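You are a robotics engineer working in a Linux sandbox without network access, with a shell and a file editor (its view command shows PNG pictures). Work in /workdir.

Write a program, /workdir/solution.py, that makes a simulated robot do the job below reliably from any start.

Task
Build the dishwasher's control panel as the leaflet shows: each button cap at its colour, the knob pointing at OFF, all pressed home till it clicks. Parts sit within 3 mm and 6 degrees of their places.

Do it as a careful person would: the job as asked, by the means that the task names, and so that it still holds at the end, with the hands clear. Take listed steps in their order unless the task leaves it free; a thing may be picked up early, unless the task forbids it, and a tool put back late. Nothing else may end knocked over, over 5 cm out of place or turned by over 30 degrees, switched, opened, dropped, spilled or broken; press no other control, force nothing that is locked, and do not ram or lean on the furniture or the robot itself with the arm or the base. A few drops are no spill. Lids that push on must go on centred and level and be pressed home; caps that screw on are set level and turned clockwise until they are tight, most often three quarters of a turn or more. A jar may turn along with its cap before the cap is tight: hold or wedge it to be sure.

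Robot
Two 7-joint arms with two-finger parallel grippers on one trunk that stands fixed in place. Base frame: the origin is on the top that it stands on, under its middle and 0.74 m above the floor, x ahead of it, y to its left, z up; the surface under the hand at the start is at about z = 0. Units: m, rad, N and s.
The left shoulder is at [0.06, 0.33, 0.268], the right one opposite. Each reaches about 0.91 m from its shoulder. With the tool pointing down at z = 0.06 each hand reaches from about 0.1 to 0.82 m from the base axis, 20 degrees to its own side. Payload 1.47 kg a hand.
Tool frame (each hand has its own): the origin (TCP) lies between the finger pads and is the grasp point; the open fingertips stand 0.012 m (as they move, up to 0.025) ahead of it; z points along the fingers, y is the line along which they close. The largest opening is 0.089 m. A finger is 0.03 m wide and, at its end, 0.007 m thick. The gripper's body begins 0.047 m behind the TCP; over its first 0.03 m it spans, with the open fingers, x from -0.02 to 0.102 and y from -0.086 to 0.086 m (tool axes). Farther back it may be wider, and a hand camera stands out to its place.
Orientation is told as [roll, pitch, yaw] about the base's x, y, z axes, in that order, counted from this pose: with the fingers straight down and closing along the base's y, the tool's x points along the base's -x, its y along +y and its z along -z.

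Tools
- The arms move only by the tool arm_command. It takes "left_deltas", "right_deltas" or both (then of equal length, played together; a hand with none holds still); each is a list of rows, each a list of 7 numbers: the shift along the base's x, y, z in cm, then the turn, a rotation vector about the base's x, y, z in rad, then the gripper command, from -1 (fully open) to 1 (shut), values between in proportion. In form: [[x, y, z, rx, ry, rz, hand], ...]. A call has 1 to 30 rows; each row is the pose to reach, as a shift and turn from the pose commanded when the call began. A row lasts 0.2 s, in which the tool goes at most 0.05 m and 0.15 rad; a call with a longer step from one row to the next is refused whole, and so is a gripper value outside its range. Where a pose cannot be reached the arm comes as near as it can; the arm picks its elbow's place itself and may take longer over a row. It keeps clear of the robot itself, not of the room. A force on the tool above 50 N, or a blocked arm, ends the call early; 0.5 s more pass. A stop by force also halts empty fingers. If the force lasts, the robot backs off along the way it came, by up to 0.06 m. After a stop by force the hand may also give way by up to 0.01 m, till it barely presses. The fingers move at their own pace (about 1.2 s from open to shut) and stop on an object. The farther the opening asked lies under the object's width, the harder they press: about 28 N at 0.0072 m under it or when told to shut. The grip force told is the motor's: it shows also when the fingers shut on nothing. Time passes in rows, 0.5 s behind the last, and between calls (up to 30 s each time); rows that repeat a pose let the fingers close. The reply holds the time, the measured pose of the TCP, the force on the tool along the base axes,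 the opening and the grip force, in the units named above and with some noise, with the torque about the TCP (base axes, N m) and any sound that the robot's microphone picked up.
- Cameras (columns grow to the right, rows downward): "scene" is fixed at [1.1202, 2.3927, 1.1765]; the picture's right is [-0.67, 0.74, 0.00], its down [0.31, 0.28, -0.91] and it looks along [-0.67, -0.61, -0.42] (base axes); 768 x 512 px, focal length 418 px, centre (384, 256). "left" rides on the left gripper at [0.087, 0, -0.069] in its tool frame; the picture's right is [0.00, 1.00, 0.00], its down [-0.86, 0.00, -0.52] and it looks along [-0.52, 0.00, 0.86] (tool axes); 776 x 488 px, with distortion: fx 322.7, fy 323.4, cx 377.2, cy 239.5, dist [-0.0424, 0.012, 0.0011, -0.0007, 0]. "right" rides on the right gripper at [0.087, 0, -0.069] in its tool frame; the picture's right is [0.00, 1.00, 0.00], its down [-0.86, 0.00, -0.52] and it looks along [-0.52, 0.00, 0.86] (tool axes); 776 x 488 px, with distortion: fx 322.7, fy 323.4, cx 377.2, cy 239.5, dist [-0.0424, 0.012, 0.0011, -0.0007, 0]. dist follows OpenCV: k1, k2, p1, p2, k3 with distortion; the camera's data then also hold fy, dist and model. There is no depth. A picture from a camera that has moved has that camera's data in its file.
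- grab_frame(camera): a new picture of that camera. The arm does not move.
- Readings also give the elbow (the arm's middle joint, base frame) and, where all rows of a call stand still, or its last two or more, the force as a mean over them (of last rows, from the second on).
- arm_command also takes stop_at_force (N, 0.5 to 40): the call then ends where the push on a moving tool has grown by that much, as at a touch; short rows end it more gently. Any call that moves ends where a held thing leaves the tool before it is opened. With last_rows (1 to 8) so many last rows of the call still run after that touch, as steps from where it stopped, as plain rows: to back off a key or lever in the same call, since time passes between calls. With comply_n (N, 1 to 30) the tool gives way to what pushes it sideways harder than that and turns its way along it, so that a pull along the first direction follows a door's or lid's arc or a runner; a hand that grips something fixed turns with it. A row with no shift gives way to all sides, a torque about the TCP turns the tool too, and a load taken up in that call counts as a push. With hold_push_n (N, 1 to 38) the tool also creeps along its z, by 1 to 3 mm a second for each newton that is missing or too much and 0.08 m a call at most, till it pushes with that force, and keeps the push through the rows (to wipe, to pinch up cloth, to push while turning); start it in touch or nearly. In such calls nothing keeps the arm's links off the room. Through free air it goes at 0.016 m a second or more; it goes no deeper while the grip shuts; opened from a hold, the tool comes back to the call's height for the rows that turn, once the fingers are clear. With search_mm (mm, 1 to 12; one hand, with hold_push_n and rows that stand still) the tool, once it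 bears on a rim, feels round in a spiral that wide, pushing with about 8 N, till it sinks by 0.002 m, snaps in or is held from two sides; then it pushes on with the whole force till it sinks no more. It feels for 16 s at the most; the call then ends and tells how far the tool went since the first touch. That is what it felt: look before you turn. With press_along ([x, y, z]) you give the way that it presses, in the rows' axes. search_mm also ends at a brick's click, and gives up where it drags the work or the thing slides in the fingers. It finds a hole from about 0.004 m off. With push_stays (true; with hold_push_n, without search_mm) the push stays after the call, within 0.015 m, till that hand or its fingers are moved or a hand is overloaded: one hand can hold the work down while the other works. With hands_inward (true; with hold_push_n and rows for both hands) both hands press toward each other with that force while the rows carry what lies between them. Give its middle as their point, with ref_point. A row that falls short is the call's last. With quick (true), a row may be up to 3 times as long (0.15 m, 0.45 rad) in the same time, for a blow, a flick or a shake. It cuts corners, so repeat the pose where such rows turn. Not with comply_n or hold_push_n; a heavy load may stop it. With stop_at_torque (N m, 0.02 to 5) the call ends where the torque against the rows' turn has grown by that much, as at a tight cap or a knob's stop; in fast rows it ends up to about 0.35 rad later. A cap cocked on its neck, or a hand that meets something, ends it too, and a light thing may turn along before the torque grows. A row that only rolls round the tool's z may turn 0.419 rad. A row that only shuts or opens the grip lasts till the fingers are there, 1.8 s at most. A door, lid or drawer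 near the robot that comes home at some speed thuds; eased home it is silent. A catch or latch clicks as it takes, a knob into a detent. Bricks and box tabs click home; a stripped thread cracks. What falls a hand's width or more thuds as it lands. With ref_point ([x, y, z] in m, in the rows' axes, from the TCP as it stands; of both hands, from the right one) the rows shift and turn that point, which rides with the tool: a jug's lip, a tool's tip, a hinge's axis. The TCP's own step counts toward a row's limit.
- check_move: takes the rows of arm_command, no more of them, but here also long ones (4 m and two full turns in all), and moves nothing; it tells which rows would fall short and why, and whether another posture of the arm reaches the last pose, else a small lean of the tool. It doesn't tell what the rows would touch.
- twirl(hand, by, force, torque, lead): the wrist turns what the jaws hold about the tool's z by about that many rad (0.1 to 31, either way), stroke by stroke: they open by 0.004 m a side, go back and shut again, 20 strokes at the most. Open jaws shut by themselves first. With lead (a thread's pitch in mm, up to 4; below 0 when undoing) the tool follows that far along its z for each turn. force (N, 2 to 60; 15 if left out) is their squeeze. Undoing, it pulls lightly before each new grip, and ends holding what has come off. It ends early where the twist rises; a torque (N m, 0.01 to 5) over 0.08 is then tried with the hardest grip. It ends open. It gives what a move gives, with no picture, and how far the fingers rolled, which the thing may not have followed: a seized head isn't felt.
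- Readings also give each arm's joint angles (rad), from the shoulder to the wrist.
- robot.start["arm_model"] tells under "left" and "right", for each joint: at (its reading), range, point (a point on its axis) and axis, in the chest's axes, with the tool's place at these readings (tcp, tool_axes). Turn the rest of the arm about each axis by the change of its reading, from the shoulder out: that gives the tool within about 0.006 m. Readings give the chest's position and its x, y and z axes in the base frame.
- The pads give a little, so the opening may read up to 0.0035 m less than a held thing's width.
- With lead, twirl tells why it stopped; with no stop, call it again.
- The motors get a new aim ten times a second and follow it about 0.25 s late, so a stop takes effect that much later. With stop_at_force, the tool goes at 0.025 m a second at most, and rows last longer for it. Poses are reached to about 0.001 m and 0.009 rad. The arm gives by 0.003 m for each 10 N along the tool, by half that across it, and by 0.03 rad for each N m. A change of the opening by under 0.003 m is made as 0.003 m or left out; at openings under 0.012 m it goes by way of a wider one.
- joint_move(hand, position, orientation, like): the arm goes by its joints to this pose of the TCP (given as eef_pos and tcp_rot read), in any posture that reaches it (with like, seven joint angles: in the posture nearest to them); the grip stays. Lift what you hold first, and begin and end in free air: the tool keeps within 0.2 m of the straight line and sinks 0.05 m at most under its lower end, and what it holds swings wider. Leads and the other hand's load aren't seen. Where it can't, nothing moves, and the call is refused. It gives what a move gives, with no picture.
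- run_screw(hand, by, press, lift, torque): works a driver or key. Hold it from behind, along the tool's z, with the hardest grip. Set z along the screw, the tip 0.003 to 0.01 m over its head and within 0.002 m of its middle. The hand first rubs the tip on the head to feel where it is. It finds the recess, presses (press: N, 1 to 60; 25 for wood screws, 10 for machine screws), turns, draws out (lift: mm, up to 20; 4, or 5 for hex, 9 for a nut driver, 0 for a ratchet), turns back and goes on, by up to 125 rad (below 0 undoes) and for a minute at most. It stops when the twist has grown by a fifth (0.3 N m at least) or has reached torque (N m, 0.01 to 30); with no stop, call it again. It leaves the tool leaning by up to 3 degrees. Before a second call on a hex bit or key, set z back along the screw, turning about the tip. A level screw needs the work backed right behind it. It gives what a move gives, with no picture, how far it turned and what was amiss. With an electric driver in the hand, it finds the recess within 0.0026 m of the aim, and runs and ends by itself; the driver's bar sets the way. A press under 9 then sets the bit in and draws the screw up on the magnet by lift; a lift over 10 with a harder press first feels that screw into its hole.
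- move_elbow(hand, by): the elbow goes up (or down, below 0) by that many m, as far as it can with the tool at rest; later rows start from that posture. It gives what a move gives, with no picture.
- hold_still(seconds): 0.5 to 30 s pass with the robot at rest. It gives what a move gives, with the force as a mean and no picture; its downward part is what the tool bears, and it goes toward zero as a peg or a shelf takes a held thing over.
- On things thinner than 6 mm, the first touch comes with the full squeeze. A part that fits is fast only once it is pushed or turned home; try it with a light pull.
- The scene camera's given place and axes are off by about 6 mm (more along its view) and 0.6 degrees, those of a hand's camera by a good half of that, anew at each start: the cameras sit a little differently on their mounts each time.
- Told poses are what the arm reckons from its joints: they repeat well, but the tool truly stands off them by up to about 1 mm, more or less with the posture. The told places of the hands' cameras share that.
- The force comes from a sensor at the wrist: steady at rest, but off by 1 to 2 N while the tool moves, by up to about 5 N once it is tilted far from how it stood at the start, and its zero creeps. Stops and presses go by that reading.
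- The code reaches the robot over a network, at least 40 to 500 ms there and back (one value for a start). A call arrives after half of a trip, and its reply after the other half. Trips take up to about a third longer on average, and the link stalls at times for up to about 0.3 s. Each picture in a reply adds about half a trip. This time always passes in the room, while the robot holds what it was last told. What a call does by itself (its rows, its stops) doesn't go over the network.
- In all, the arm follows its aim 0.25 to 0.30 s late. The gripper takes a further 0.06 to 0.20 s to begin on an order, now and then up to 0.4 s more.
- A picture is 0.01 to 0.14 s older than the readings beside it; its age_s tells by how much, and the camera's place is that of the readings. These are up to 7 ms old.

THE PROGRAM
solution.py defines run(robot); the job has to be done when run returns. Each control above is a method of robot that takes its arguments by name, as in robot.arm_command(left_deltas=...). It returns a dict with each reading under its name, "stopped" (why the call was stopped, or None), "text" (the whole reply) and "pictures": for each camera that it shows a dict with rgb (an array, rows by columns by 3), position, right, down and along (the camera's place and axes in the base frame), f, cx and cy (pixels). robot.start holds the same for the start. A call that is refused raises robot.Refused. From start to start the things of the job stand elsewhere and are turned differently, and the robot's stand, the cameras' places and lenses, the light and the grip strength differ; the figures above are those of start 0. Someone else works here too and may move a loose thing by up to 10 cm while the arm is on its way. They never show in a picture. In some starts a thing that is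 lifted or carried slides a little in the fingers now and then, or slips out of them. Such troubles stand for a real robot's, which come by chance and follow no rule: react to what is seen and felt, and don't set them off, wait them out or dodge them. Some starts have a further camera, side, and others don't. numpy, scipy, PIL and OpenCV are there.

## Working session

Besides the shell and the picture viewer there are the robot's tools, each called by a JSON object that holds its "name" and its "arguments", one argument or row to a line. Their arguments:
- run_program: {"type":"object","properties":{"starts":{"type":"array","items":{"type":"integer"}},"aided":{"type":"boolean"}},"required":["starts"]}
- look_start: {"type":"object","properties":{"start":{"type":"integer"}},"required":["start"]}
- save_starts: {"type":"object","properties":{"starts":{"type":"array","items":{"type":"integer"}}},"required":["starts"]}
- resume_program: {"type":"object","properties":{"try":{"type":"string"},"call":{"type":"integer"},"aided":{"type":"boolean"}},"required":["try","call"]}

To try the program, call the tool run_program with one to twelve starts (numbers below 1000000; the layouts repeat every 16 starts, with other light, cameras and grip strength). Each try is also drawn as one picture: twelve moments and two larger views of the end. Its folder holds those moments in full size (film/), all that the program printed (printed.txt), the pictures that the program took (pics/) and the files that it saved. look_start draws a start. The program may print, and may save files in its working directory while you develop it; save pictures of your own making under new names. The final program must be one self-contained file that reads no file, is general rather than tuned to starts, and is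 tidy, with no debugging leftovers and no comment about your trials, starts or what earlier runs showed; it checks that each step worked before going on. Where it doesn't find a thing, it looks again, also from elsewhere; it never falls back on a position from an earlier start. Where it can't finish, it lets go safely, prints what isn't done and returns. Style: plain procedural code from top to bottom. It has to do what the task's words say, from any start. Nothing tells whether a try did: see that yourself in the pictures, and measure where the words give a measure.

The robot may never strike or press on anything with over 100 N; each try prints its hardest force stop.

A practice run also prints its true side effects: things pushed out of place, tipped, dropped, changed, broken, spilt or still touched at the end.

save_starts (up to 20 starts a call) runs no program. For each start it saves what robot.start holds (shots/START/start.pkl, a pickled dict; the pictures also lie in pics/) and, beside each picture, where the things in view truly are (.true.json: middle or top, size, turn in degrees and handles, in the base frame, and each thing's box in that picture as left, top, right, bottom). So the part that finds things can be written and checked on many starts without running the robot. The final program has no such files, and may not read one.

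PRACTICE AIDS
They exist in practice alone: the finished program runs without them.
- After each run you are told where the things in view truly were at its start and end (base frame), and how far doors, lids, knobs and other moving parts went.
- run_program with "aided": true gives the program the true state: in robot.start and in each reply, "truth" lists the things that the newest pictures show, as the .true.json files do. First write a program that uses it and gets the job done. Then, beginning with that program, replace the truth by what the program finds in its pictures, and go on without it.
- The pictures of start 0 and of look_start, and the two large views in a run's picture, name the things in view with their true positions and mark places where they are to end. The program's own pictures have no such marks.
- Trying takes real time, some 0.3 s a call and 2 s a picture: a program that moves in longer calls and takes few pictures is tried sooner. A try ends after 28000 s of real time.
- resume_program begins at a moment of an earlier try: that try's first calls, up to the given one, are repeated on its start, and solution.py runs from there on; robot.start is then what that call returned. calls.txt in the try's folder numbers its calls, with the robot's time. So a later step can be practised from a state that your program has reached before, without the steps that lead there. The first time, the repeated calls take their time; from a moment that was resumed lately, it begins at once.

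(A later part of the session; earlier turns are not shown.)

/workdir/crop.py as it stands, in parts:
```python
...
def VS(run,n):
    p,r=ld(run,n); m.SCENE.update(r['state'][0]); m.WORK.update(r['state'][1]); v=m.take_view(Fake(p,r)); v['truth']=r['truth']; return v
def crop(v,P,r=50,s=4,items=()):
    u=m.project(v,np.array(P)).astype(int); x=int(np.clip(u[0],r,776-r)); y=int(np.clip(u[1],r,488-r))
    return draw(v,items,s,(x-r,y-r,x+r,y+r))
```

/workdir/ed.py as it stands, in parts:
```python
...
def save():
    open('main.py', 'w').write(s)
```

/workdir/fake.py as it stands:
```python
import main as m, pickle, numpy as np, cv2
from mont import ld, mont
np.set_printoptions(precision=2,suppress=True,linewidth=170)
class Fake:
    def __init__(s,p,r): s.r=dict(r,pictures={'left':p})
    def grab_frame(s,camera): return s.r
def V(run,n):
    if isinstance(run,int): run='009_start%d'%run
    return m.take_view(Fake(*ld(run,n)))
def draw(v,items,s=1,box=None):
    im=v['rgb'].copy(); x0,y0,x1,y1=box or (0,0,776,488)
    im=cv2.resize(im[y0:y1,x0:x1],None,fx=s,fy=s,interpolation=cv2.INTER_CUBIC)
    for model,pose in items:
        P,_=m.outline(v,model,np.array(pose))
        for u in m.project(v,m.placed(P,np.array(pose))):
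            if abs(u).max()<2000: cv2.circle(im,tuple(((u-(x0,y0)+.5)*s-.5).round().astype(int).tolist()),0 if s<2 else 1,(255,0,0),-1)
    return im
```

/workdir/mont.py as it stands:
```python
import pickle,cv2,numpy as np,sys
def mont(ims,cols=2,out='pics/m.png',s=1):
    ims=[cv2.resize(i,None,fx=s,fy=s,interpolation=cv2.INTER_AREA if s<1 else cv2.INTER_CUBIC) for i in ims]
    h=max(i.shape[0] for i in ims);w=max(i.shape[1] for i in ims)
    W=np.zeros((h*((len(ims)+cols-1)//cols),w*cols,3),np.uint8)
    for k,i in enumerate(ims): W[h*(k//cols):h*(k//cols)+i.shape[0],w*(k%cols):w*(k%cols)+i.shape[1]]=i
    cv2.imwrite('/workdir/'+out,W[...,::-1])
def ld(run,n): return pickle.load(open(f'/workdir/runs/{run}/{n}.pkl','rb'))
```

```bash
cd /workdir && sed -n 820,1250p main.py
```

```text
    along, width, tips = MM * np.array(part["grip"])
    point = placed([along, 0, tips], pose)
    plays = (0.008, 0.005, 0.0025)[min(rank + is_raised(pose), 2):]
    for yaw in yaws:
        askew = np.abs([np.sin(yaw - pose[3]), np.cos(yaw - pose[3])]) if np.ndim(part["size"]) else (0, 1)
        across = np.dot(askew, (MM * np.ravel(part["size"])[0], width))
        helps = np.cos(yaw - bearing_of(point))
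        lean = np.clip(lean_for(point) / max(helps, 0.05), -0.55, 0.95)
        effort = abs(yaw - yaws[0]) + 4 * askew[0] * askew[1] + abs(lean) + 20 * abs(lean_for(point) - lean * helps)
        for shift in (0,) if name in LONG else (0, -0.01, 0.01):
            middle = point + rotation(yaw) @ (shift, 0, 0)
            cost, play = min((crowding(middle, yaw, across + 2 * play) - 50 * play, play) for play in plays)
            plans.append((effort + 70 * abs(shift) + cost, yaw, lean, shift, across, play))
    return sorted(plans)[rank // 2 % len(plans)][1:]


def grip_pose(name, pose, yaw, lean, shift=0.0):
    """The tool's place and axes for gripping a part, and the place above it from which the hand goes down."""
    along, _, tips = MM * np.array(PARTS[name]["grip"])
    tilt = rotation(*pose[3:]) @ rotation(pose[3]).T
    turn = tilt @ tool_turn(yaw, lean)
    offset = (shift + 0.015 * np.sign(lean) * max(abs(lean) - 0.3, 0), 0, 0.015 * abs(np.sin(lean)))
    place = placed([along, 0, tips], pose) + tilt @ rotation(yaw) @ offset - FINGERTIP * turn[:, 2]
    return place, turn, place + 0.035 * tilt[:, 2]


def holding():
    return abs(ARM["reply"]["left_opening"] - ARM["width"]) < 0.0025


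def empty_handed():
    return ARM["opening"] > 0 or ARM["reply"]["left_opening"] < 0.004


def hold_of(pose, place, turn):
    """A part's origin and axes in the tool's frame."""
    return turn.T @ (pose[:3] - place), turn.T @ rotation(*pose[3:])


def held_pose(hold, place, turn):
    yaw, pitch, _ = Rotation.from_matrix(turn @ hold[1]).as_euler("ZYX")
    return np.array([*(place + turn @ hold[0]), yaw, pitch])


def tool_for(hold, pose):
    """The tool's place and axes that bring the held part to a pose."""
    turn = rotation(*pose[3:]) @ hold[1].T
    return pose[:3] - turn @ hold[0], turn


def close_in(robot, name, pose, rank, just_found):
    """Hovers over a part and measures it from there. Gives its pose and the plan of the grip, or None if it is gone."""
    for _ in range(3):
        yaw, lean, shift, width, play = plan_grip(name, pose, rank)
        _, turn, hover = grip_pose(name, pose, yaw, lean, shift)
        rise_to_carry_height(robot)
        ARM.update(opening=width + 2 * play, width=width)
        travel(robot, hover, turn)
        move(robot, hover, step=0.025)
        seen, share = measure(take_view(robot), name, pose)
        agrees = share > 0.3 and np.linalg.norm(seen[:2] - pose[:2]) < 0.005 and abs(wrap(seen[3] - pose[3])) < 0.15
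        if agrees or just_found:
            seen, is_box = seen if agrees else pose.copy(), np.ndim(PARTS[name]["size"]) > 0
            yaw += is_box * wrap(seen[3] - pose[3])
            if name not in ONE_WAY_ROUND:
                seen[3] = yaw + is_box * wrap(seen[3] - yaw, np.pi)
            return seen, (yaw, lean, shift)
        if share <= 0.3:
            break
        pose = seen
    return None


def grip(robot, name, pose, plan):
    """Grips a part from the hover and lifts it. Gives how it is held, or None if the fingers didn't get it."""
    place, turn, hover = grip_pose(name, pose, *plan)
    settle(robot, hover, turn)
    move(robot, place, step=0.005, stop_at_force=5)
    spare_depth = np.clip(PARTS[name]["top"] - PARTS[name]["grip"][2] - 7, 3, 9)
    if tool_place()[2] - place[2] > MM * spare_depth:
        return None
    wide = ARM["opening"]
    set_opening(robot, 0)
    if not holding():
        set_opening(robot, wide)
        return None
    origin, axes = hold_of(pose, tool_place(), turn)
    move(robot, ARM["place"] + 0.02 * UP, step=0.005)
    if holding():
        rise_to_carry_height(robot)
    return origin * (1, 0, 1), axes


def claim(name):
    """Takes the nearest loose part of this kind off the list, and gives its pose."""
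    index = [i for i, (kind, _) in enumerate(SCENE["loose"]) if kind == name]
    if not index:
        return None
    return SCENE["loose"].pop(min(index, key=lambda i: np.linalg.norm(SCENE["loose"][i][1][:2] - SHOULDER)))[1]


def find(robot, name, near):
    """Looks for a part. Gives its stance and pose, or None."""
    rise_to_carry_height(robot)
    if name in SMALL:
        return find_small(robot, name, near)
    pose = find_askew(robot, name, near) if name in SCENE["fallen"] else None
    pose = find_long(robot, name, near) if pose is None else pose
    return None if pose is None else (name, pose)


def pick_up(robot, name, stance, pose):
    """Picks up a part so that it can be put in; one of unknown stance is first looked for near this pose.

    A part that isn't upright, or can only be gripped awkwardly, goes by way of the bench.
    Gives how it is held, or None.
    """
    misses = 0
    for _ in range(16):
        is_lost = stance is None
        if is_lost:
            found = find(robot, name, pose)
            if found is None:
                return None
            stance, pose = found
        aim = close_in(robot, stance, pose, misses, is_lost and (name in SMALL or name in SCENE["fallen"]))
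        hold = aim and grip(robot, stance, *aim)
        if not hold:
            stance, misses = None, misses + bool(aim)
            if misses == MAX_MISSES:
                return None
            continue
        (pose, (yaw, lean, shift)), misses = aim, 0
        awkward = (shift or abs(lean) > MAX_LEAN or (name != "knob" and abs(np.sin(pose[3] - yaw)) > 0.03)
                   or (is_raised(pose) and name in SCENE["fallen"]))
        if holding() and (name in LONG or (stance == name and not awkward)):
            return hold
        pose, kept = put_aside(robot, name, stance, hold)
        if not kept:
            stance = None
        elif stance != name and abs(wrap(pose[3])) < 0.2:
            tip_over(robot, stance, pose)
            stance = None
    return None


# ---------------------------------------------------------------- putting down

def let_go(robot):
    set_opening(robot, min(ARM["width"] + 0.008, FULL_OPENING))
    move(robot, ARM["place"] + 0.04 * UP, step=0.01)


def bench_spot():
    """A free spot where the circuit board lay, far enough out for the hand to lean."""
    def merit(spot):
        return min(room_at(spot[None])[0], 0.09) - 0.3 * abs(np.linalg.norm(spot[:2] - SHOULDER) - 0.54)

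    spots = MM * np.array([(x, y, 0) for x in range(-140, 141, 10) for y in (-15, 0, 15)])
    return max(placed(spots, SCENE["homes"]["circuit board"]), key=merit)


def put_aside(robot, name, stance, hold):
    """Stands what is in the fingers on the sheet: a long part where it lay, a small one on the bench, squared up.

    Gives where the part is, and False if it slipped, so that it can only be near there.
    """
    pose = held_pose(hold, ARM["place"], ARM["turn"])
    kept = holding()
    if not empty_handed():
        yaw = yaw_of(ARM["turn"])
        squared = np.clip(wrap(yaw - pose[3]), -1.65, 1.65) if stance != "knob" else 0.0
        pose = SCENE["homes"][name] if name in LONG else np.array([*bench_spot(), pose[3] + squared - yaw, 0])
        place, turn = tool_for(hold, pose)
        if travel(robot, place, turn) and move(robot, place + 0.015 * UP, step=0.015, stop_at_force=5):
            touch_down(robot, 0.025, 3)
        pose, kept = held_pose(hold, tool_place(), ARM["turn"]), kept and holding()
        let_go(robot)
    if not kept:
        SCENE["fallen"].add(name)
    return np.array([*pose[:2], SCENE["sheet"], pose[3], 0]), kept


def tip_over(robot, stance, pose):
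    """Turns a part on the bench about the line along which the fingers close, till it drops onto its near face."""
    length, width = MM * np.broadcast_to(PARTS[stance]["size"], 2)
    height = MM * PARTS[stance]["height"]
    angle = min(np.arctan2(length, height) + 0.32, 1.54)
    turns = [tool_turn(pose[3], lean) for lean in (TIPPING_LEAN - angle, TIPPING_LEAN)]
    middles = height / 2, (length * np.sin(angle) + height * np.cos(angle)) / 2
    # Where between the pads the part has to sit for the fingertips to clear the sheet both before and after.
    x, z = np.linalg.solve([-turn[2, [0, 2]] for turn in turns],
                           [tip_drop(turn) + 0.002 - middle for turn, middle in zip(turns, middles)])
    start, end = [pose[:3] + middle * UP - turn @ (x, 0, z) for turn, middle in zip(turns, middles)]
    ARM.update(opening=width + 0.012, width=width)
    travel(robot, start, turns[0])
    settle(robot, start + 0.035 * UP, step=0.025)
    move(robot, start, step=0.005, stop_at_force=5)
    set_opening(robot, 0)
    if holding() and move(robot, start + 0.025 * UP, step=0.008) and move(robot, end + 0.02 * UP, turns[1]):
        touch_down(robot, 0.025, 2)
    let_go(robot)


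# ---------------------------------------------------------------- putting in

def check_hold(view, name, hold):
    """Measures anew how the board, the front or the knob sits in the fingers, in which it may have slid or turned."""
    pose = held_pose(hold, view["tcp"], view["tool"])
    if name == "knob":
        pose[3] = pointer_yaw(view, pose)
    elif name in LONG:
        fits = [fit([view], PARTS[name]["model"], pose - (0, 0, MM * slide, 0, 0), (0.002, 0, 0.002, 0, 0.03), 12)
                for slide in (0, 4, 8, 12)]
        seen, share = max(fits, key=lambda result: result[1] + 0.05 * (result is fits[0]))
        if share > 0.3 and (np.linalg.norm(seen[:3] - pose[:3]) > 0.0015 or abs(seen[4] - pose[4]) > 0.01):
            pose = seen
    return hold_of(pose, view["tcp"], view["tool"]) if name in ONE_WAY_ROUND else hold


def lower_into_place(robot, name, x, hold):
    """Carries the held part to its place and lowers it till it rests there. Gives whether it does, and how it is held."""
    leeway = MM * PARTS[name]["seat"][1]
    place, turn = tool_for(hold, place_on_work(name, x))
    if name in LONG:
        across = rotation(WORK["pose"][3])[:, 1]
        place = place + 0.12 * np.sign(across @ (ARM["place"] - place) + 1e-6) * across
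    if not travel(robot, place, turn) or not holding():
        return False, hold
    view = take_view(robot)
    hold = check_hold(view, name, hold)
    if not track_work(view):
        return False, hold
    for attempt, nudge in enumerate(NUDGES):
        place, turn = tool_for(hold, place_on_work(name, x, nudge))
        if name in LONG and attempt == 0:
            travel(robot, place, turn)
        if not holding() or not move(robot, place + HOVER * UP, turn, step=0.015) or not holding():
            break
        view = take_view(robot)
        hold = check_hold(view, name, hold)
        if name not in LONG:
            track_work(view)
        place, turn = tool_for(hold, place_on_work(name, x, nudge))
        if not settle(robot, place + HOVER * UP, turn) or not holding():
            break
        WORK["views"] = []
        touch_down(robot, HOVER + 0.005, 3)
        if holding() and tool_place()[2] - place[2] > leeway / 2:
            touch_down(robot, tool_place()[2] - place[2] + 0.006, 7)
        if not holding() or tool_place()[2] - place[2] < leeway:
            return holding(), hold
        move(robot, np.array([*ARM["place"][:2], place[2] + HOVER]), step=0.008)
    return False, hold


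def press_home(robot, name, x):
    """Feels a part's top with the shut fingers and presses till it clicks; False if it doesn't sit right."""
    part, pose = PARTS[name], place_on_work(name, x)
    top = placed(MM * np.array([part["grip"][0], 0, part["top"]]), pose)
    place, turn = top + FINGERTIP * UP, tool_turn(wrap(pose[3], np.pi), 0)
    rise_to_carry_height(robot)
    ARM["opening"] = 0
    travel(robot, place, turn)
    settle(robot, place + 0.012 * UP, turn, step=0.015)
    WORK["views"] = []
    done = touch_down(robot, 0.018, 3) and abs(tool_place()[2] - place[2]) < 0.0035
    if done and part["clicks"]:
        for force in (22, 40, 40):
            if not ARM["clicked"]:
                push_down(robot, force)
        done = ARM["clicked"]
    move(robot, ARM["place"] + 0.02 * UP, step=0.01)
    return done


def look_in_place(robot, name, x):
    """The pose of a part that stands at or near its place, or None."""
    pose = place_on_work(name, x)
    place, turn, _ = grip_pose(name, pose, wrap(pose[3], np.pi), 0)
    rise_to_carry_height(robot)
    set_opening(robot, 0.06)
    travel(robot, place, turn)
    view = take_view(robot)
    if name not in LONG:
        track_work(view)
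    pose, share = measure(view, name, place_on_work(name, x), reach=12)
    return pose if share > 0.25 else None


def points_at_off(pose, degrees):
    return pose is not None and abs(wrap(pose[3] - WORK["pose"][3])) < np.radians(degrees)


def fit_part(robot, name, x):
    """One step of the leaflet; False if it can't be done."""
    if name == "front" and not locate_work(robot):
        return False
    pose = claim(name)
    stance = None if pose is None else name
    for _ in range(6):
        hold = pick_up(robot, name, stance, pose)
        if not hold:
            return False
        # Not every stance can be told by eye: a fallen part that won't go home is turned over.
        doubtful = name in SCENE["fallen"] and name in SMALL and PARTS[name]["clicks"]
        stance = name + " upside down" if doubtful else name
        ARM["clicked"] = False
        rests, hold = lower_into_place(robot, name, x, hold)
        if rests:
            let_go(robot)
            pose = look_in_place(robot, name, x) if name == "knob" else None
            if name == "knob" and not points_at_off(pose, 3.5):
                stance = name
            elif press_home(robot, name, x):
                return name != "knob" or points_at_off(look_in_place(robot, name, x), 6)
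            else:
                pose = look_in_place(robot, name, x)
            kept = pose is not None
        else:
            pose, kept = put_aside(robot, name, name, hold)
            if kept and not locate_work(robot):
                return False
        stance = stance if kept else None
    return False


def build(robot, steps):
    """Works through the steps, taking each one off the list once it is done."""
    while steps and fit_part(robot, *steps[0]):
        name, x = steps.pop(0)
        WORK["solids"] += [corners + MM * np.array([x, 0, PARTS[name]["seat"][0]]) for corners in PARTS[name]["model"]]
        if name in LONG:
            WORK["cover"] = name


def withdraw(robot):
    """Sets down anything still in the fingers and lifts the open hand clear."""
    if not empty_handed():
        touch_down(robot, ARM["place"][2] - tip_drop(ARM["turn"]) - SCENE["sheet"], 3)
        let_go(robot)
    rise_to_carry_height(robot)
    ARM["opening"] = FULL_OPENING
    move(robot, ARM["place"] + 0.1 * UP)


def run(robot):
    SCENE.update(mount=np.zeros(6), sheet=0.005, fallen=set())
    note(robot.start)
    steps = None
    try:
        get_ready(robot)
        steps = survey(robot)
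        build(robot, steps)
    except robot.Refused as refusal:
        print("A move was refused:", refusal)
    if steps is None:
        print("Not done: nothing has been assembled.")
        return
    withdraw(robot)
    print("Not done: %s." % ", ".join(name for name, _ in steps) if steps else "The control panel is built.")
```

```bash
cd /workdir && python3 summ.py runs/020_start6 runs/020_start7 runs/020_start8 | grep -v "examine  = None" | head -120; cat exp13.py; cat tl.py; cat crop.py; ls runs/020_start0 | head -20
```

```text
020_start6 #366 t559 FAILED stem -98
Not done: front, red cap, yellow cap, green cap, knob.
     INJECT stem 0.002 -0.03
     stem, -44: L129 put_aside  = [P(750.3 160.4 8.1 y0.0 p0.0), False]
     stem, -44: L148 find_small  = [stem, P(750.3 161.0 8.1 y0.0 p0.0)]
     INJECT stem 0.008 -0.19
     stem, -71: L217 put_aside  = [P(795.6 160.7 8.1 y0.0 p0.0), False]
     stem, -71: L233 find_small  = [stem lying, P(803.7 114.0 8.1 y-12.0 p0.0)]
     stem, -71: L258 put_aside  = [P(599.2 321.5 8.1 y-0.0 p0.0), True]
     stem, -71: L259 tip_over [, stem lying, P(599.2 321.5 8.1 y-0.0 p0.0)]
     stem, -71: L288 find_small  = [stem, P(598.5 321.1 8.1 y0.0 p0.0)]
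     INJECT stem 0.025 -0.19
     stem, -98: L354 put_aside  = [P(840.3 160.8 8.1 y0.0 p0.0), False]
     stem, -98: L370 find_small  = [stem lying, P(914.7 106.7 8.1 y47.6 p0.0)]
     stem, -98: L385 grip  = None
     stem, -98: L401 find_small  = [stem lying, P(914.5 107.3 8.1 y46.2 p0.0)]
     stem, -98: L416 grip  = None
     stem, -98: L432 find_small  = [stem lying, P(916.7 106.4 8.1 y38.7 p0.0)]
     stem, -98: L447 grip  = None
     stem, -98: L463 find_small  = [stem lying, P(914.7 107.3 8.1 y45.8 p0.0)]
     stem, -98: L474 grip  = None
     stem, -98: L490 find_small  = [stem lying, P(915.0 107.9 8.1 y46.5 p0.0)]
     stem, -98: L505 grip  = None
     stem, -98: L521 find_small  = [stem lying, P(915.7 107.9 8.1 y45.8 p0.0)]
     stem, -98: L536 grip  = None
     stem, -98: L552 find_small  = [stem lying, P(915.0 107.1 8.1 y46.9 p0.0)]
     stem, -98: L567 grip  = None
     stem, -98: L583 find_small  = [stem lying, P(914.7 106.7 8.1 y47.7 p0.0)]
     stem, -98: L598 grip  = None
     stem, -98: L614 find_small  = [stem lying, P(914.5 107.1 8.1 y46.8 p0.0)]
     stem, -98: L629 grip  = None
     stem, -98: L645 find_small  = [stem lying, P(914.9 107.1 8.1 y46.1 p0.0)]
     stem, -98: L660 grip  = None
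     stem, -98: L661 pick_up  = None
     front, 0: L668 fit_part  = False
020_start7 #400 t674 FAILED stem -71
Not done: front, red cap, yellow cap, green cap, knob.
     INJECT stem 0.017 0.02
     stem, -44: L127 put_aside  = [P(751.0 160.1 8.7 y0.0 p0.0), False]
     stem, -44: L143 find_small  = [stem lying, P(714.4 123.1 8.7 y147.8 p0.0)]
     stem, -44: L168 put_aside  = [P(600.3 320.7 8.7 y-0.0 p0.0), True]
     stem, -44: L169 tip_over [, stem lying, P(600.3 320.7 8.7 y-0.0 p0.0)]
     stem, -44: L198 find_small  = [stem, P(600.0 321.1 8.7 y0.0 p0.0)]
     INJECT stem 0.023 -0.09
     stem, -71: L267 put_aside  = [P(795.9 160.1 8.7 y0.0 p0.0), False]
     stem, -71: L285 find_small  = [stem lying, P(803.7 216.8 8.7 y-21.6 p0.0)]
     stem, -71: L300 grip  = None
     stem, -71: L318 find_small  = [stem lying, P(802.9 218.0 8.7 y156.8 p0.0)]
     stem, -71: L335 grip  = None
     stem, -71: L353 find_small  = [stem lying, P(804.9 219.2 8.7 y-19.5 p0.0)]
     stem, -71: L368 grip  = None
     stem, -71: L386 find_small  = [stem lying, P(803.1 220.2 8.7 y158.1 p0.0)]
     stem, -71: L401 grip  = None
     stem, -71: L419 find_small  = [stem lying, P(803.5 220.4 8.7 y-21.5 p0.0)]
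     stem, -71: L431 grip  = None
     stem, -71: L449 find_small  = [stem lying, P(803.4 220.5 8.7 y-22.9 p0.0)]
     stem, -71: L461 grip  = None
     stem, -71: L479 find_small  = [stem lying, P(803.3 220.4 8.7 y158.2 p0.0)]
     stem, -71: L492 grip  = None
     stem, -71: L510 find_small  = [stem lying, P(803.1 220.6 8.7 y158.4 p0.0)]
     stem, -71: L522 grip  = None
     stem, -71: L540 find_small  = [stem lying, P(803.4 220.3 8.7 y-21.2 p0.0)]
     stem, -71: L555 grip  = None
     stem, -71: L573 find_small  = [stem lying, P(803.0 220.4 8.7 y161.0 p0.0)]
     stem, -71: L588 grip  = None
     stem, -71: L589 pick_up  = None
     INJECT stem 0.04 -0.19
     stem, -98: L621 put_aside  = [P(841.1 160.1 8.7 y0.0 p0.0), False]
     stem, -98: L639 find_small  = [stem lying, P(802.4 220.4 8.7 y161.7 p0.0)]
     stem, -98: L662 put_aside  = [P(601.0 320.2 8.7 y0.0 p0.0), True]
     stem, -98: L663 tip_over [, stem lying, P(601.0 320.2 8.7 y0.0 p0.0)]
     stem, -98: L695 find_small  = [stem, P(601.3 320.0 8.7 y0.0 p0.0)]
     front, 0: L739 fit_part  = False
020_start8 #616 t1077 Not done: front, red cap, yellow cap, green cap, knob.
     INJECT stem 0.026 -0.12
     stem, -44: L130 put_aside  = [P(751.7 160.6 9.7 y0.0 p0.0), False]
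     stem, -44: L159 find_small  = [stem lying, P(810.8 214.3 9.7 y144.7 p0.0)]
     stem, -44: L172 grip  = None
     stem, -44: L189 find_small  = [stem lying, P(811.0 214.1 9.7 y-35.0 p0.0)]
     stem, -44: L202 grip  = None
     stem, -44: L219 find_small  = [stem lying, P(811.2 213.8 9.7 y-35.6 p0.0)]
     stem, -44: L231 grip  = None
     stem, -44: L248 find_small  = [stem lying, P(811.0 214.1 9.7 y144.8 p0.0)]
     stem, -44: L262 grip  = None
     stem, -44: L279 find_small  = [stem lying, P(810.9 214.3 9.7 y144.2 p0.0)]
     stem, -44: L292 grip  = None
     stem, -44: L309 find_small  = [stem lying, P(810.5 215.0 9.7 y144.3 p0.0)]
     stem, -44: L322 grip  = None
     stem, -44: L339 find_small  = [stem lying, P(810.8 214.0 9.7 y144.0 p0.0)]
     stem, -44: L351 grip  = None
     stem, -44: L368 find_small  = [stem lying, P(810.8 214.4 9.7 y144.0 p0.0)]
     stem, -44: L383 grip  = None
     stem, -44: L400 find_small  = [stem lying, P(811.0 214.2 9.7 y-36.2 p0.0)]
     stem, -44: #215 t378 arm 5 5 (600.7 310.8 76.7) F [-0.9, 0.3, 0.2] o0.0  stopped in row 4 (left hand): the held thing left the tool;
     stem, -44: L424 put_aside  = [P(600.7 321.0 9.7 y0.0 p0.0), False]
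     stem, -44: L439 find_small  = [stem lying, P(600.3 321.8 9.7 y-0.6 p0.0)]
     stem, -44: L460 put_aside  = [P(600.5 321.5 9.7 y0.0 p0.0), True]
     stem, -44: L461 tip_over [, stem lying, P(600.5 321.5 9.7 y0.0 p0.0)]
     stem, -44: L492 find_small  = [stem, P(601.3 322.3 9.7 y0.0 p0.0)]
     INJECT stem 0.019 0.0
     stem, -71: L563 put_aside  = [P(796.2 160.6 9.7 y0.0 p0.0), False]
     stem, -71: L579 find_small  = [stem lying, P(766.2 162.9 9.7 y110.5 p0.0)]
     stem, -71: L592 grip  = None
     stem, -71: L608 find_small  = [stem lying, P(766.0 163.6 9.7 y109.8 p0.0)]
     stem, -71: L622 grip  = None
     stem, -71: L639 find_small  = [stem lying, P(771.9 164.2 9.7 y111.7 p0.0)]
     stem, -71: #352 t614 arm 10  (591.1 320.6 117.3) F [-0.7, 0.0, -0.2] o0.0  stopped in row 10 (left hand): the held thing left the tool;
     stem, -71: L658 put_aside  = [P(600.3 320.6 9.7 y0.0 p0.0), False]
     stem, -71: L673 find_small  = [stem lying, P(598.8 332.1 9.7 y2.8 p0.0)]
     stem, -71: L698 put_aside  = [P(601.2 321.5 9.7 y0.0 p0.0), True]
     stem, -71: L699 tip_over [, stem lying, P(601.2 321.5 9.7 y0.0 p0.0)]
     stem, -71: L728 find_small  = [stem, P(602.0 321.5 9.7 y0.0 p0.0)]
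     INJECT stem 0.036 -0.1
     stem, -98: L802 put_aside  = [P(840.1 160.8 9.7 y0.0 p0.0), False]
     stem, -98: L818 find_small  = [stem lying, P(818.2 160.3 9.7 y97.6 p0.0)]
     stem, -98: L833 grip  = None
     stem, -98: L849 find_small  = [stem lying, P(817.7 160.0 9.7 y97.7 p0.0)]
     stem, -98: L864 grip  = None
     stem, -98: L880 find_small  = [stem lying, P(817.7 158.9 9.7 y-82.7 p0.0)]
     stem, -98: L895 grip  = None


_lower, _fit, _INJ = lower_into_place, fit_part, {}


def lower_into_place(robot, name, x, hold):
    if name != "stem" or (name, x) in _INJ:
        return _lower(robot, name, x, hold)
    rng = _INJ.setdefault("rng", np.random.default_rng(int(abs(robot.start["pictures"]["scene"]["position"][0]) * 1e6)))
    _INJ[name, x] = 1
    down, lean, side = rng.uniform(0, 0.04), rng.normal(0, 0.12), rng.normal(0, 0.002, 3) * (1, 1, 0)
    _log("INJECT", name, round(down, 3), round(lean, 2))
    start, turn = ARM["place"].copy(), ARM["turn"]
    move(robot, start - down * UP + side, rotation(0, -lean) @ turn)
    set_opening(robot, ARM["width"] + 0.01)
    move(robot, start, turn)
    set_opening(robot, 0)
    return False, hold


def fit_part(robot, name, x):
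    if name not in ("circuit board", "stem"):
        SCENE["loose"] = [(k, p) for k, p in SCENE["loose"]]
        return name not in LONG
    done = _fit(robot, name, x)
    if not done:
        print("FAILED", name, x)
        withdraw(robot)
    return True
from fin import *
d,name=sys.argv[1:3]; last=None
for n,T in truths(d):
    s=' | '.join('%s y%.0f t%.0f sz%s'%(np.round(np.array(t['centre'])*1e3).astype(int),t['yaw'],t['tilt'],np.round(np.array(t['foot_top_z'])*1e3).astype(int)) for t in T if t['name']==name)
    if s!=last: print(n,s)
    last=s
from fake import *
from fin import truths
def VS(run,n):
    p,r=ld(run,n); m.SCENE.update(r['state'][0]); m.WORK.update(r['state'][1]); v=m.take_view(Fake(p,r)); v['truth']=r['truth']; return v
def crop(v,P,r=50,s=4,items=()):
    u=m.project(v,np.array(P)).astype(int); x=int(np.clip(u[0],r,776-r)); y=int(np.clip(u[1],r,488-r))
    return draw(v,items,s,(x-r,y-r,x+r,y+r))
calls.txt
film
film.png
log.txt
pics
printed.txt
solution.py
v1.pkl
v10.pkl
v100.pkl
v101.pkl
v102.pkl
v103.pkl
v104.pkl
v105.pkl
v106.pkl
v107.pkl
v108.pkl
v109.pkl
v11.pkl
```

```bash
cd /workdir && cat hook.py; sed -n 120,240p runs/020_start0/log.txt | cut -c1-220
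```

```text
# ================= development hook =================
import pickle as _pk, time as _tm, traceback as _tb
np.set_printoptions(precision=1, suppress=True, linewidth=200)
_LOG = open("log.txt", "w", buffering=1)
_D = dict(depth=0, n=0, call=0)


def _f(a):
    if isinstance(a, np.ndarray) and a.shape in ((5,), (6,)):
        return "P(%.1f %.1f %.1f y%.1f p%.1f" % (*a[:3] * 1e3, *np.degrees(a[3:5])) + (" r%.1f)" % np.degrees(a[5]) if len(a) > 5 else ")")
    if isinstance(a, np.ndarray) and a.shape == (3,):
        return "(%.1f %.1f %.1f)" % tuple(a * 1e3)
    if isinstance(a, np.ndarray) and a.shape == (3, 3):
        return "R" + str(np.round(Rotation.from_matrix(a).as_euler("ZYX", degrees=True), 1))
    if isinstance(a, (tuple, list)):
        return "[" + ", ".join(_f(b) for b in a) + "]"
    if isinstance(a, dict):
        return "v%s" % a.get("n", "")
    if isinstance(a, float):
        return "%.3f" % a
    return "" if isinstance(a, _Proxy) else str(a)


def _log(*a):
    print("  " * _D["depth"] + " ".join(str(b) for b in a), file=_LOG)


class _Proxy:
    def __init__(s, robot):
        s.robot, s.start, s.Refused = robot, robot.start, robot.Refused

    def __getattr__(s, name):
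        def call(**k):
            r = getattr(s.robot, name)(**k)
            _D["call"] += 1
            if name == "grab_frame":
                _D["n"] += 1
                rd = {q: v for q, v in (r if "left_eef_pos" in r else ARM["reply"]).items() if q != "pictures"}
                rd["state"] = (dict(SCENE), {q: v for q, v in WORK.items() if q != "views"})
                rd["truth"] = r.get("truth")
                _pk.dump((r["pictures"][k["camera"]], rd), open("v%d.pkl" % _D["n"], "wb"))
                _log("#%d PIC v%d" % (_D["call"], _D["n"]), "left_eef_pos" in r)
            else:
                rows = k.get("left_deltas", [])
                _log("#%d t%.0f" % (_D["call"], r["clock"]), name[:3], len(rows), k.get("stop_at_force", ""), _f(np.array(r["left_eef_pos"])),
                     "F", r["left_ft_force"], "o%.1f" % (r["left_opening"] * 1e3), r.get("heard", "") or "", (r["stopped"] or "")[:60])
            return r
        return call


def _trace(fn):
    def wrapped(*a, **k):
        quiet = fn.__name__ in ("measure", "spot", "track_work", "check_hold", "take_view", "calibrate")
        if fn.__name__ == "measure" and _D.get("spot"):
            return fn(*a, **k)
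        if not quiet:
            _log(">", fn.__name__, _f(a))
        _D["depth"] += 1
        _D["spot"] = _D.get("spot", 0) + (fn.__name__ == "spot")
        try:
            r = fn(*a, **k)
        finally:
            _D["depth"] -= 1
            _D["spot"] -= fn.__name__ == "spot"
        if fn.__name__ == "take_view":
            r["n"] = _D["n"]
        else:
            _log("<", fn.__name__, _f(a) if quiet else "", "=", _f(r), _f(WORK["pose"]) if fn.__name__ == "track_work" else "")
        return r
    return wrapped


for _n in TRACED:
    if _n in globals():
        globals()[_n] = _trace(globals()[_n])
_run = run


def run(robot):
    try:
        _run(_Proxy(robot))
    except Exception:
        _log(_tb.format_exc())
        print(_tb.format_exc()[-400:])
    #53 t87 arm 1  (748.2 159.3 97.5) F [-0.6, 0.1, -0.1] o21.6  
    #54 t88 arm 1  (743.2 160.5 111.5) F [-1.6, 0.8, -1.4] o21.6  
    #55 t89 arm 1  (745.0 158.9 115.2) F [-0.1, 0.1, -0.3] o0.0  
  < lower_into_place  = [False, [(-3.7 -0.0 42.0), R[  0.  -10.4 180. ]]] 
  > put_aside [, stem, stem, [(-3.7 -0.0 42.0), R[  0.  -10.4 180. ]]]
  < put_aside  = [P(748.7 159.2 9.9 y0.0 p0.0), False] 
  > pick_up [, stem, None, P(748.7 159.2 9.9 y0.0 p0.0)]
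    > find_small [, stem, P(748.7 159.2 9.9 y0.0 p0.0)]
      #56 t91 arm 1  (745.0 159.0 115.1) F [-0.3, 0.2, -0.4] o88.9  
      #57 t93 arm 4  (684.2 159.3 216.9) F [-0.7, -0.7, 1.1] o88.9  
        #58 PIC v12 False
      > best_stance [[v12], stem, P(741.1 157.4 9.9 y0.0 p0.0)]
      < best_stance  = [0.653, stem, P(740.9 157.5 9.9 y0.0 p0.0)] 
      > examine [, stem, P(740.9 157.5 9.9 y0.0 p0.0)]
        #59 t96 arm 6  (728.5 157.5 87.2) F [-0.5, -0.4, -0.1] o88.9  
          #60 PIC v13 False
        #61 t99 arm 10  (729.2 157.3 87.9) F [-0.5, -0.3, 0.2] o88.9  
          #62 PIC v14 False
        > best_stance [[v13, v14], stem, P(740.9 157.5 9.9 y0.0 p0.0)]
        < best_stance  = [0.316, stem, P(742.3 157.4 9.9 y0.0 p0.0)] 
      < examine  = None 
      > best_stance [[v12], stem, P(694.0 157.3 23.9 y-90.0 p0.0)]
      < best_stance  = [0.458, stem lying, P(692.9 158.7 23.9 y89.8 p0.0)] 
      > examine [, stem, P(692.9 158.7 23.9 y89.8 p0.0)]
        #63 t105 arm 10  (693.0 158.2 102.1) F [0.0, 0.7, 0.2] o88.9  
          #64 PIC v15 False
        #65 t108 arm 10  (692.6 158.5 101.6) F [0.0, 0.2, 0.2] o88.9  
          #66 PIC v16 False
        > best_stance [[v15, v16], stem, P(692.9 158.7 23.9 y89.8 p0.0)]
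        < best_stance  = [0.410, stem lying, P(694.6 156.7 20.8 y90.0 p0.0)] 
      < examine  = None 
      > best_stance [[v12], stem, P(694.0 184.3 23.9 y-90.0 p0.0)]
      < best_stance  = [0.400, stem lying, P(693.4 179.3 23.9 y87.6 p0.0)] 
      > best_stance [[v12], stem, P(695.5 212.8 23.9 y-90.0 p0.0)]
      < best_stance  = [0.429, stem, P(690.0 216.1 23.9 y-90.0 p0.0)] 
      > examine [, stem, P(690.0 216.1 23.9 y-90.0 p0.0)]
        #67 t114 arm 10  (689.8 215.9 101.8) F [-0.4, 0.4, -0.3] o88.9  
          #68 PIC v17 False
        #69 t116 arm 10  (689.8 215.8 101.5) F [-0.5, 0.4, -0.4] o88.9  
          #70 PIC v18 False
        > best_stance [[v17, v18], stem, P(690.0 216.1 23.9 y-90.0 p0.0)]
        < best_stance  = [0.480, stem lying, P(683.0 223.7 24.4 y1.1 p0.0)] 
      < examine  = None 
      > best_stance [[v12], stem, P(650.5 148.3 23.9 y0.0 p0.0)]
      < best_stance  = [0.531, stem, P(654.3 148.9 23.9 y0.0 p0.0)] 
      > examine [, stem, P(654.3 148.9 23.9 y0.0 p0.0)]
        #71 t122 arm 10  (654.8 149.1 102.2) F [-0.2, 0.2, -0.2] o88.9  
          #72 PIC v19 False
        #73 t124 arm 10  (654.9 148.9 102.0) F [-0.5, 0.1, 0.2] o88.9  
          #74 PIC v20 False
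        > best_stance [[v19, v20], stem, P(654.3 148.9 23.9 y0.0 p0.0)]
        < best_stance  = [0.500, stem lying, P(653.1 145.9 22.2 y0.2 p0.0)] 
      < examine  = None 
      > best_stance [[v12], stem, P(637.0 148.3 23.9 y0.0 p0.0)]
      < best_stance  = [0.531, stem, P(638.5 148.9 23.9 y0.0 p0.0)] 
      > examine [, stem, P(638.5 148.9 23.9 y0.0 p0.0)]
        #75 t129 arm 10  (638.7 148.6 101.4) F [-0.2, 0.7, -0.4] o88.9  
          #76 PIC v21 False
        #77 t132 arm 10  (638.7 148.4 101.9) F [-0.1, 0.2, 0.1] o88.9  
          #78 PIC v22 False
        > best_stance [[v21, v22], stem, P(638.5 148.9 23.9 y0.0 p0.0)]
        < best_stance  = [0.470, stem lying, P(640.0 145.7 22.0 y0.2 p0.0)] 
      < examine  = None 
      > best_stance [[v12], stem, P(623.5 146.8 23.9 y0.0 p0.0)]
      < best_stance  = [0.551, stem, P(621.5 148.9 23.9 y0.0 p0.0)] 
      > examine [, stem, P(621.5 148.9 23.9 y0.0 p0.0)]
        #79 t137 arm 10  (621.4 148.6 101.6) F [-0.2, 0.2, -0.3] o88.9  
          #80 PIC v23 False
        #81 t140 arm 10  (621.5 149.3 102.0) F [-0.2, 0.5, 0.4] o88.9  
          #82 PIC v24 False
        > best_stance [[v23, v24], stem, P(621.5 148.9 23.9 y0.0 p0.0)]
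        < best_stance  = [0.540, stem lying, P(619.7 145.7 22.0 y0.2 p0.0)] 
      < examine  = None 
      > best_stance [[v12], stem, P(596.5 148.3 23.9 y0.0 p0.0)]
      < best_stance  = [0.531, stem, P(595.0 148.8 23.9 y0.0 p0.0)] 
      > examine [, stem, P(595.0 148.8 23.9 y0.0 p0.0)]
        #83 t144 arm 10  (595.1 149.5 101.8) F [-0.5, 0.5, -0.1] o88.9  
          #84 PIC v25 False
        #85 t147 arm 10  (595.3 149.2 101.8) F [-0.6, 0.3, -0.2] o88.9  
          #86 PIC v26 False
        > best_stance [[v25, v26], stem, P(595.0 148.8 23.9 y0.0 p0.0)]
        < best_stance  = [0.520, stem lying, P(593.1 146.1 21.8 y0.0 p0.0)] 
      < examine  = None 
      > best_stance [[v12], stem, P(551.5 148.3 23.9 y0.0 p0.0)]
      < best_stance  = [0.640, stem lying, P(550.9 148.0 23.9 y0.0 p0.0)] 
      > examine [, stem, P(550.9 148.0 23.9 y0.0 p0.0)]
        #87 t152 arm 10  (551.1 148.1 101.4) F [-0.6, 0.3, -0.1] o88.9  
          #88 PIC v27 False
        #89 t154 arm 10  (550.9 148.0 101.6) F [-0.5, 0.4, -0.3] o88.9  
          #90 PIC v28 False
        > best_stance [[v27, v28], stem, P(550.9 148.0 23.9 y0.0 p0.0)]
        < best_stance  = [0.510, stem lying, P(548.6 146.2 22.0 y0.1 p0.0)] 
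      < examine  = None 
      > best_stance [[v12], stem, P(533.5 148.3 23.9 y0.0 p0.0)]
      < best_stance  = [0.750, stem lying, P(520.7 148.1 23.9 y0.1 p0.0)] 
      > examine [, stem, P(520.7 148.1 23.9 y0.1 p0.0)]
        #91 t159 arm 10  (521.2 148.2 101.4) F [-0.5, 0.4, -0.4] o88.9  
          #92 PIC v29 False
        #93 t162 arm 10  (520.7 148.0 101.5) F [-0.4, 0.7, 0.3] o88.9  
          #94 PIC v30 False
        > best_stance [[v29, v30], stem, P(520.7 148.1 23.9 y0.1 p0.0)]
        < best_stance  = [0.460, stem lying, P(520.9 146.0 22.2 y-0.1 p0.0)] 
      < examine  = None 
      #95 t164 arm 1  (520.0 148.4 112.7) F [0.0, 0.3, -0.1] o88.9  
      #96 t166 arm 6  (451.5 199.6 259.9) F [-0.4, -0.3, 0.0] o88.9  
        #97 PIC v31 False
      > best_stance [[v31], stem, P(459.1 188.5 23.9 y0.0 p0.0)]
      < best_stance  = [0.420, stem lying, P(458.7 184.9 23.9 y-5.1 p0.0)] 
      > examine [, stem, P(458.7 184.9 23.9 y-5.1 p0.0)]
        #98 t170 arm 6  (458.7 185.4 100.9) F [-0.5, 0.0, -0.2] o88.9  
          #99 PIC v32 False
        #100 t172 arm 10  (458.6 184.7 101.3) F [-0.3, 0.5, 0.0] o88.9  
          #101 PIC v33 False
        > best_stance [[v32, v33], stem, P(458.7 184.9 23.9 y-5.1 p0.0)]
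        < best_stance  = [0.360, stem lying, P(458.6 184.6 21.4 y1.1 p0.0)] 
      < examine  = None 
      > best_stance [[v31], stem, P(484.6 188.5 23.9 y0.0 p0.0)]
      < best_stance  = [0.776, stem, P(488.7 186.6 23.9 y0.0 p0.0)] 
      > examine [, stem, P(488.7 186.6 23.9 y0.0 p0.0)]
        #102 t177 arm 10  (490.0 186.4 102.0) F [-0.2, 0.5, -0.3] o88.9  
          #103 PIC v34 False
```

```bash
cd /workdir && cat > t36.py <<'E'
from crop import *
from PIL import Image
run='runs/020_start0'
ims=[]
for n in ('v12','v13','v14'):
    v=VS(run,n); ims.append(crop(v,(.743,.158,.025),r=45 if n=='v12' else 70,s=4))
ims=[np.array(Image.fromarray(np.array(i)).resize((420,420))) for i in ims]
Image.fromarray(np.hstack(ims)).save('z.png')
E
python3 t36.py; cat fake.py; grep -n "grip \[\|< grip\|close_in" runs/020_start0/log.txt | head -30; python3 tl.py runs/020_start0 leaflet
```

```text
import main as m, pickle, numpy as np, cv2
from mont import ld, mont
np.set_printoptions(precision=2,suppress=True,linewidth=170)
class Fake:
    def __init__(s,p,r): s.r=dict(r,pictures={'left':p})
    def grab_frame(s,camera): return s.r
def V(run,n):
    if isinstance(run,int): run='009_start%d'%run
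    return m.take_view(Fake(*ld(run,n)))
def draw(v,items,s=1,box=None):
    im=v['rgb'].copy(); x0,y0,x1,y1=box or (0,0,776,488)
    im=cv2.resize(im[y0:y1,x0:x1],None,fx=s,fy=s,interpolation=cv2.INTER_CUBIC)
    for model,pose in items:
        P,_=m.outline(v,model,np.array(pose))
        for u in m.project(v,m.placed(P,np.array(pose))):
            if abs(u).max()<2000: cv2.circle(im,tuple(((u-(x0,y0)+.5)*s-.5).round().astype(int).tolist()),0 if s<2 else 1,(255,0,0),-1)
    return im
53:    > close_in [, circuit board, P(529.3 304.9 9.9 y0.1 p0.0), 0, False]
58:    < close_in  = [P(529.2 304.4 9.9 y0.0 p0.0), [0.001, 0.000, 0]] 
59:    > grip [, circuit board, P(529.2 304.4 9.9 y0.0 p0.0), [0.001, 0.000, 0]]
65:    < grip  = [(-18.1 0.0 30.1), R[  0.   0. 180.]] 
101:    > close_in [, stem, P(748.9 159.7 9.9 y0.0 p0.0), 0, False]
107:    < close_in  = [P(749.2 159.2 9.9 y0.0 p0.0), [0.000, 0.182, 0]] 
108:    > grip [, stem, P(749.2 159.2 9.9 y0.0 p0.0), [0.000, 0.182, 0]]
115:    < grip  = [(-3.7 -0.0 42.0), R[  0.  -10.4 180. ]] 
436:    > close_in [, stem, P(794.2 159.1 9.9 y0.0 p0.0), 0, True]
442:    < close_in  = [P(794.2 159.1 9.9 y0.0 p0.0), [0.000, 0.305, 0]] 
443:    > grip [, stem, P(794.2 159.1 9.9 y0.0 p0.0), [0.000, 0.305, 0]]
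449:    < grip  = [(-5.6 0.0 43.4), R[  0.  -17.5 180. ]] 
480:    > close_in [, stem, P(793.9 159.3 9.9 y0.0 p0.0), 0, False]
486:    < close_in  = None 
900:    > close_in [, stem lying, P(374.6 90.5 9.9 y-0.2 p0.0), 0, True]
906:    < close_in  = [P(374.0 90.0 9.9 y-0.0 p0.0), [1.570, 0.000, 0.010]] 
907:    > grip [, stem lying, P(374.0 90.0 9.9 y-0.0 p0.0), [1.570, 0.000, 0.010]]
910:    < grip  = None 
1035:    > close_in [, stem, P(305.3 162.8 9.9 y0.0 p0.0), 1, True]
1041:    < close_in  = [P(306.4 167.7 9.9 y68.8 p0.0), [1.200, 0.000, 0.010]] 
1042:    > grip [, stem, P(306.4 167.7 9.9 y68.8 p0.0), [1.200, 0.000, 0.010]]
1051:    < grip  = None 
1432:    > close_in [, stem, P(838.9 159.2 9.9 y0.0 p0.0), 0, False]
1437:    < close_in  = [P(839.5 157.3 9.9 y0.0 p0.0), [0.000, 0.423, 0]] 
1438:    > grip [, stem, P(839.5 157.3 9.9 y0.0 p0.0), [0.000, 0.423, 0]]
1444:    < grip  = [(-9.9 0.0 43.7), R[  0.  -24.2 180. ]] 
1471:    > close_in [, stem lying, P(881.5 203.6 9.9 y151.3 p0.0), 0, True]
1477:    < close_in  = [P(881.3 203.4 9.9 y-28.6 p0.0), [-0.499, 0.592, 0]] 
1478:    > grip [, stem lying, P(881.3 203.4 9.9 y-28.6 p0.0), [-0.499, 0.592, 0]]
1488:    < grip  = [(-10.0 0.0 31.4), R[  0.  -33.9 180. ]] 
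v1 Traceback (most recent call last):
  File "/workdir/t36.py", line 6, in <module>
    v=VS(run,n); ims.append(crop(v,(.743,.158,.025),r=45 if n=='v12' else 70,s=4))
  File "/workdir/crop.py", line 4, in VS
    p,r=ld(run,n); m.SCENE.update(r['state'][0]); m.WORK.update(r['state'][1]); v=m.take_view(Fake(p,r)); v['truth']=r['truth']; return v
        ~~^^^^^^^
  File "/workdir/mont.py", line 8, in ld
    def ld(run,n): return pickle.load(open(f'/workdir/runs/{run}/{n}.pkl','rb'))
                                      ~~~~^^^^^^^^^^^^^^^^^^^^^^^^^^^^^^^^^^^^^
FileNotFoundError: [Errno 2] No such file or directory: '/workdir/runs/runs/020_start0/v12.pkl'
```

View /workdir/z.png

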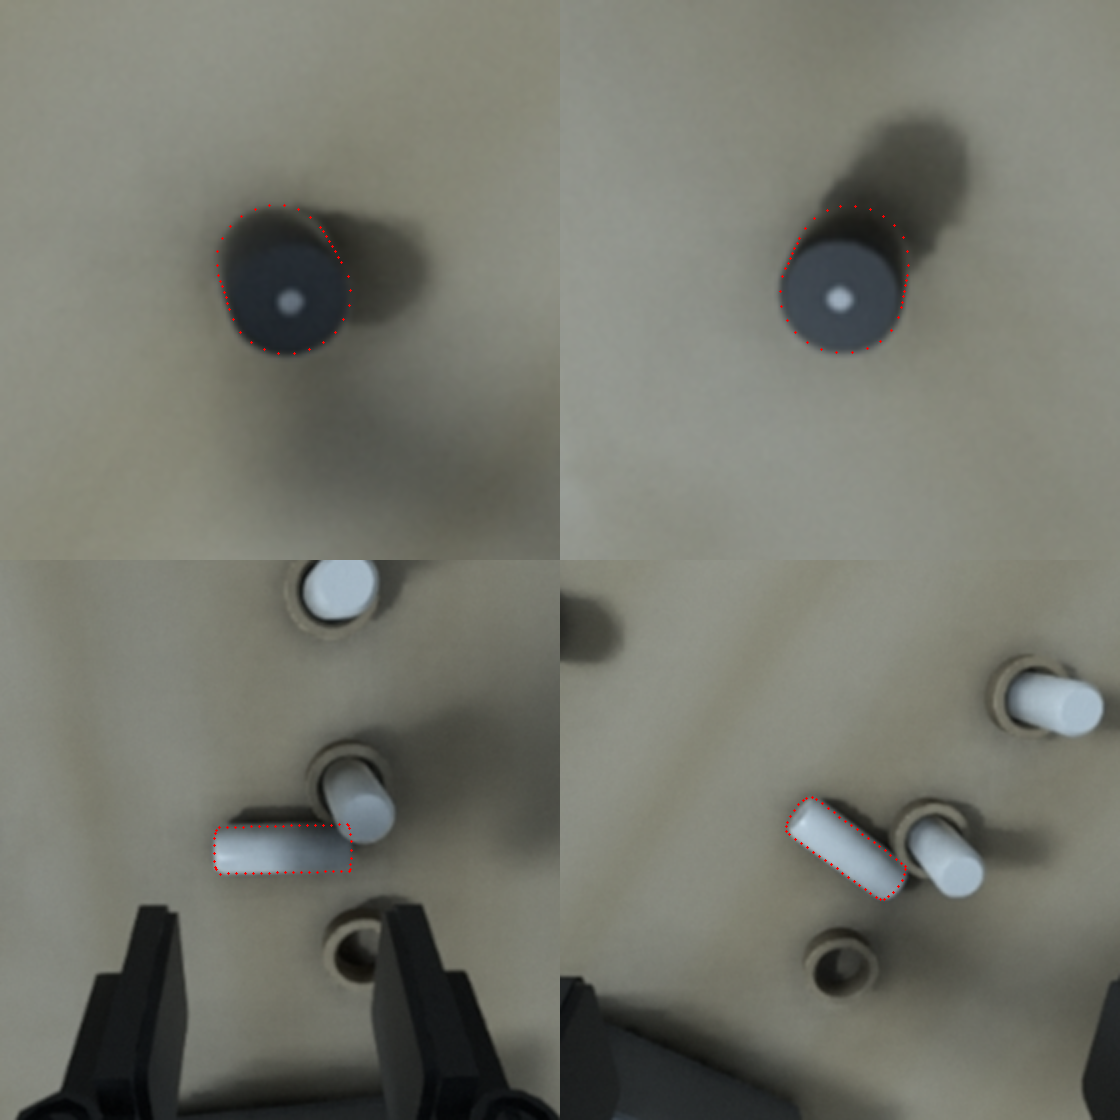

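```bash
cd /workdir && sed -i "s#run='runs/020_start0'#run='020_start0'#" t36.py && python3 t36.py; sed -n 1405,1427p runs/020_start0/log.txt | cut -c1-200; grep -n "arm" runs/020_start0/log.txt | awk '{print}' | grep -E "\(([0-9.]+) (-[0-9.]+)" | head -30
```

```text
      > examine [, stem, P(642.5 207.3 23.9 y-0.4 p0.0)]
        #596 t1089 arm 10  (642.9 208.3 101.8) F [-0.5, 0.2, 1.0] o88.9  
          #597 PIC v251 False
        #598 t1092 arm 10  (642.7 208.2 101.8) F [-0.6, 0.8, 0.6] o88.9  
          #599 PIC v252 False
        > best_stance [[v251, v252], stem, P(642.5 207.3 23.9 y-0.4 p0.0)]
        < best_stance  = [0.340, stem lying, P(643.7 205.9 22.8 y0.1 p0.0)] 
      < examine  = None 
      > best_stance [[v244], stem, P(240.1 388.7 9.9 y0.0 p0.0)]
      < best_stance  = [0.380, stem lying, P(237.3 383.7 9.9 y-0.7 p0.0)] 
      > best_stance [[v244], stem, P(709.6 136.7 9.9 y-90.0 p0.0)]
      < best_stance  = [0.440, stem lying, P(709.7 138.8 9.9 y121.7 p0.0)] 
      > examine [, stem, P(709.7 138.8 9.9 y121.7 p0.0)]
        #600 t1097 arm 9  (704.5 139.8 87.3) F [-0.3, 0.4, 0.7] o88.9  
          #601 PIC v253 False
        #602 t1100 arm 10  (704.9 139.9 87.7) F [-0.4, -0.1, 0.3] o88.9  
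          #603 PIC v254 False
        > best_stance [[v253, v254], stem, P(709.7 138.8 9.9 y121.7 p0.0)]
        < best_stance  = [0.153, stem, P(709.8 140.1 9.9 y121.7 p0.0)] 
      < examine  = None 
    < find_small  = None 
  < pick_up  = None 
  #604 t1102 arm 2  (704.4 139.3 113.3) F [-0.5, 0.3, 0.5] o88.9  
801:        #340 t616 arm 7  (681.6 -157.4 89.0) F [-0.9, 0.6, 2.5] o88.9  
803:        #342 t619 arm 10  (681.1 -157.9 87.5) F [-0.5, 0.6, 1.9] o88.4  
808:      #344 t622 arm 2  (681.3 -156.3 115.6) F [-1.0, -0.7, 1.1] o88.4  
```

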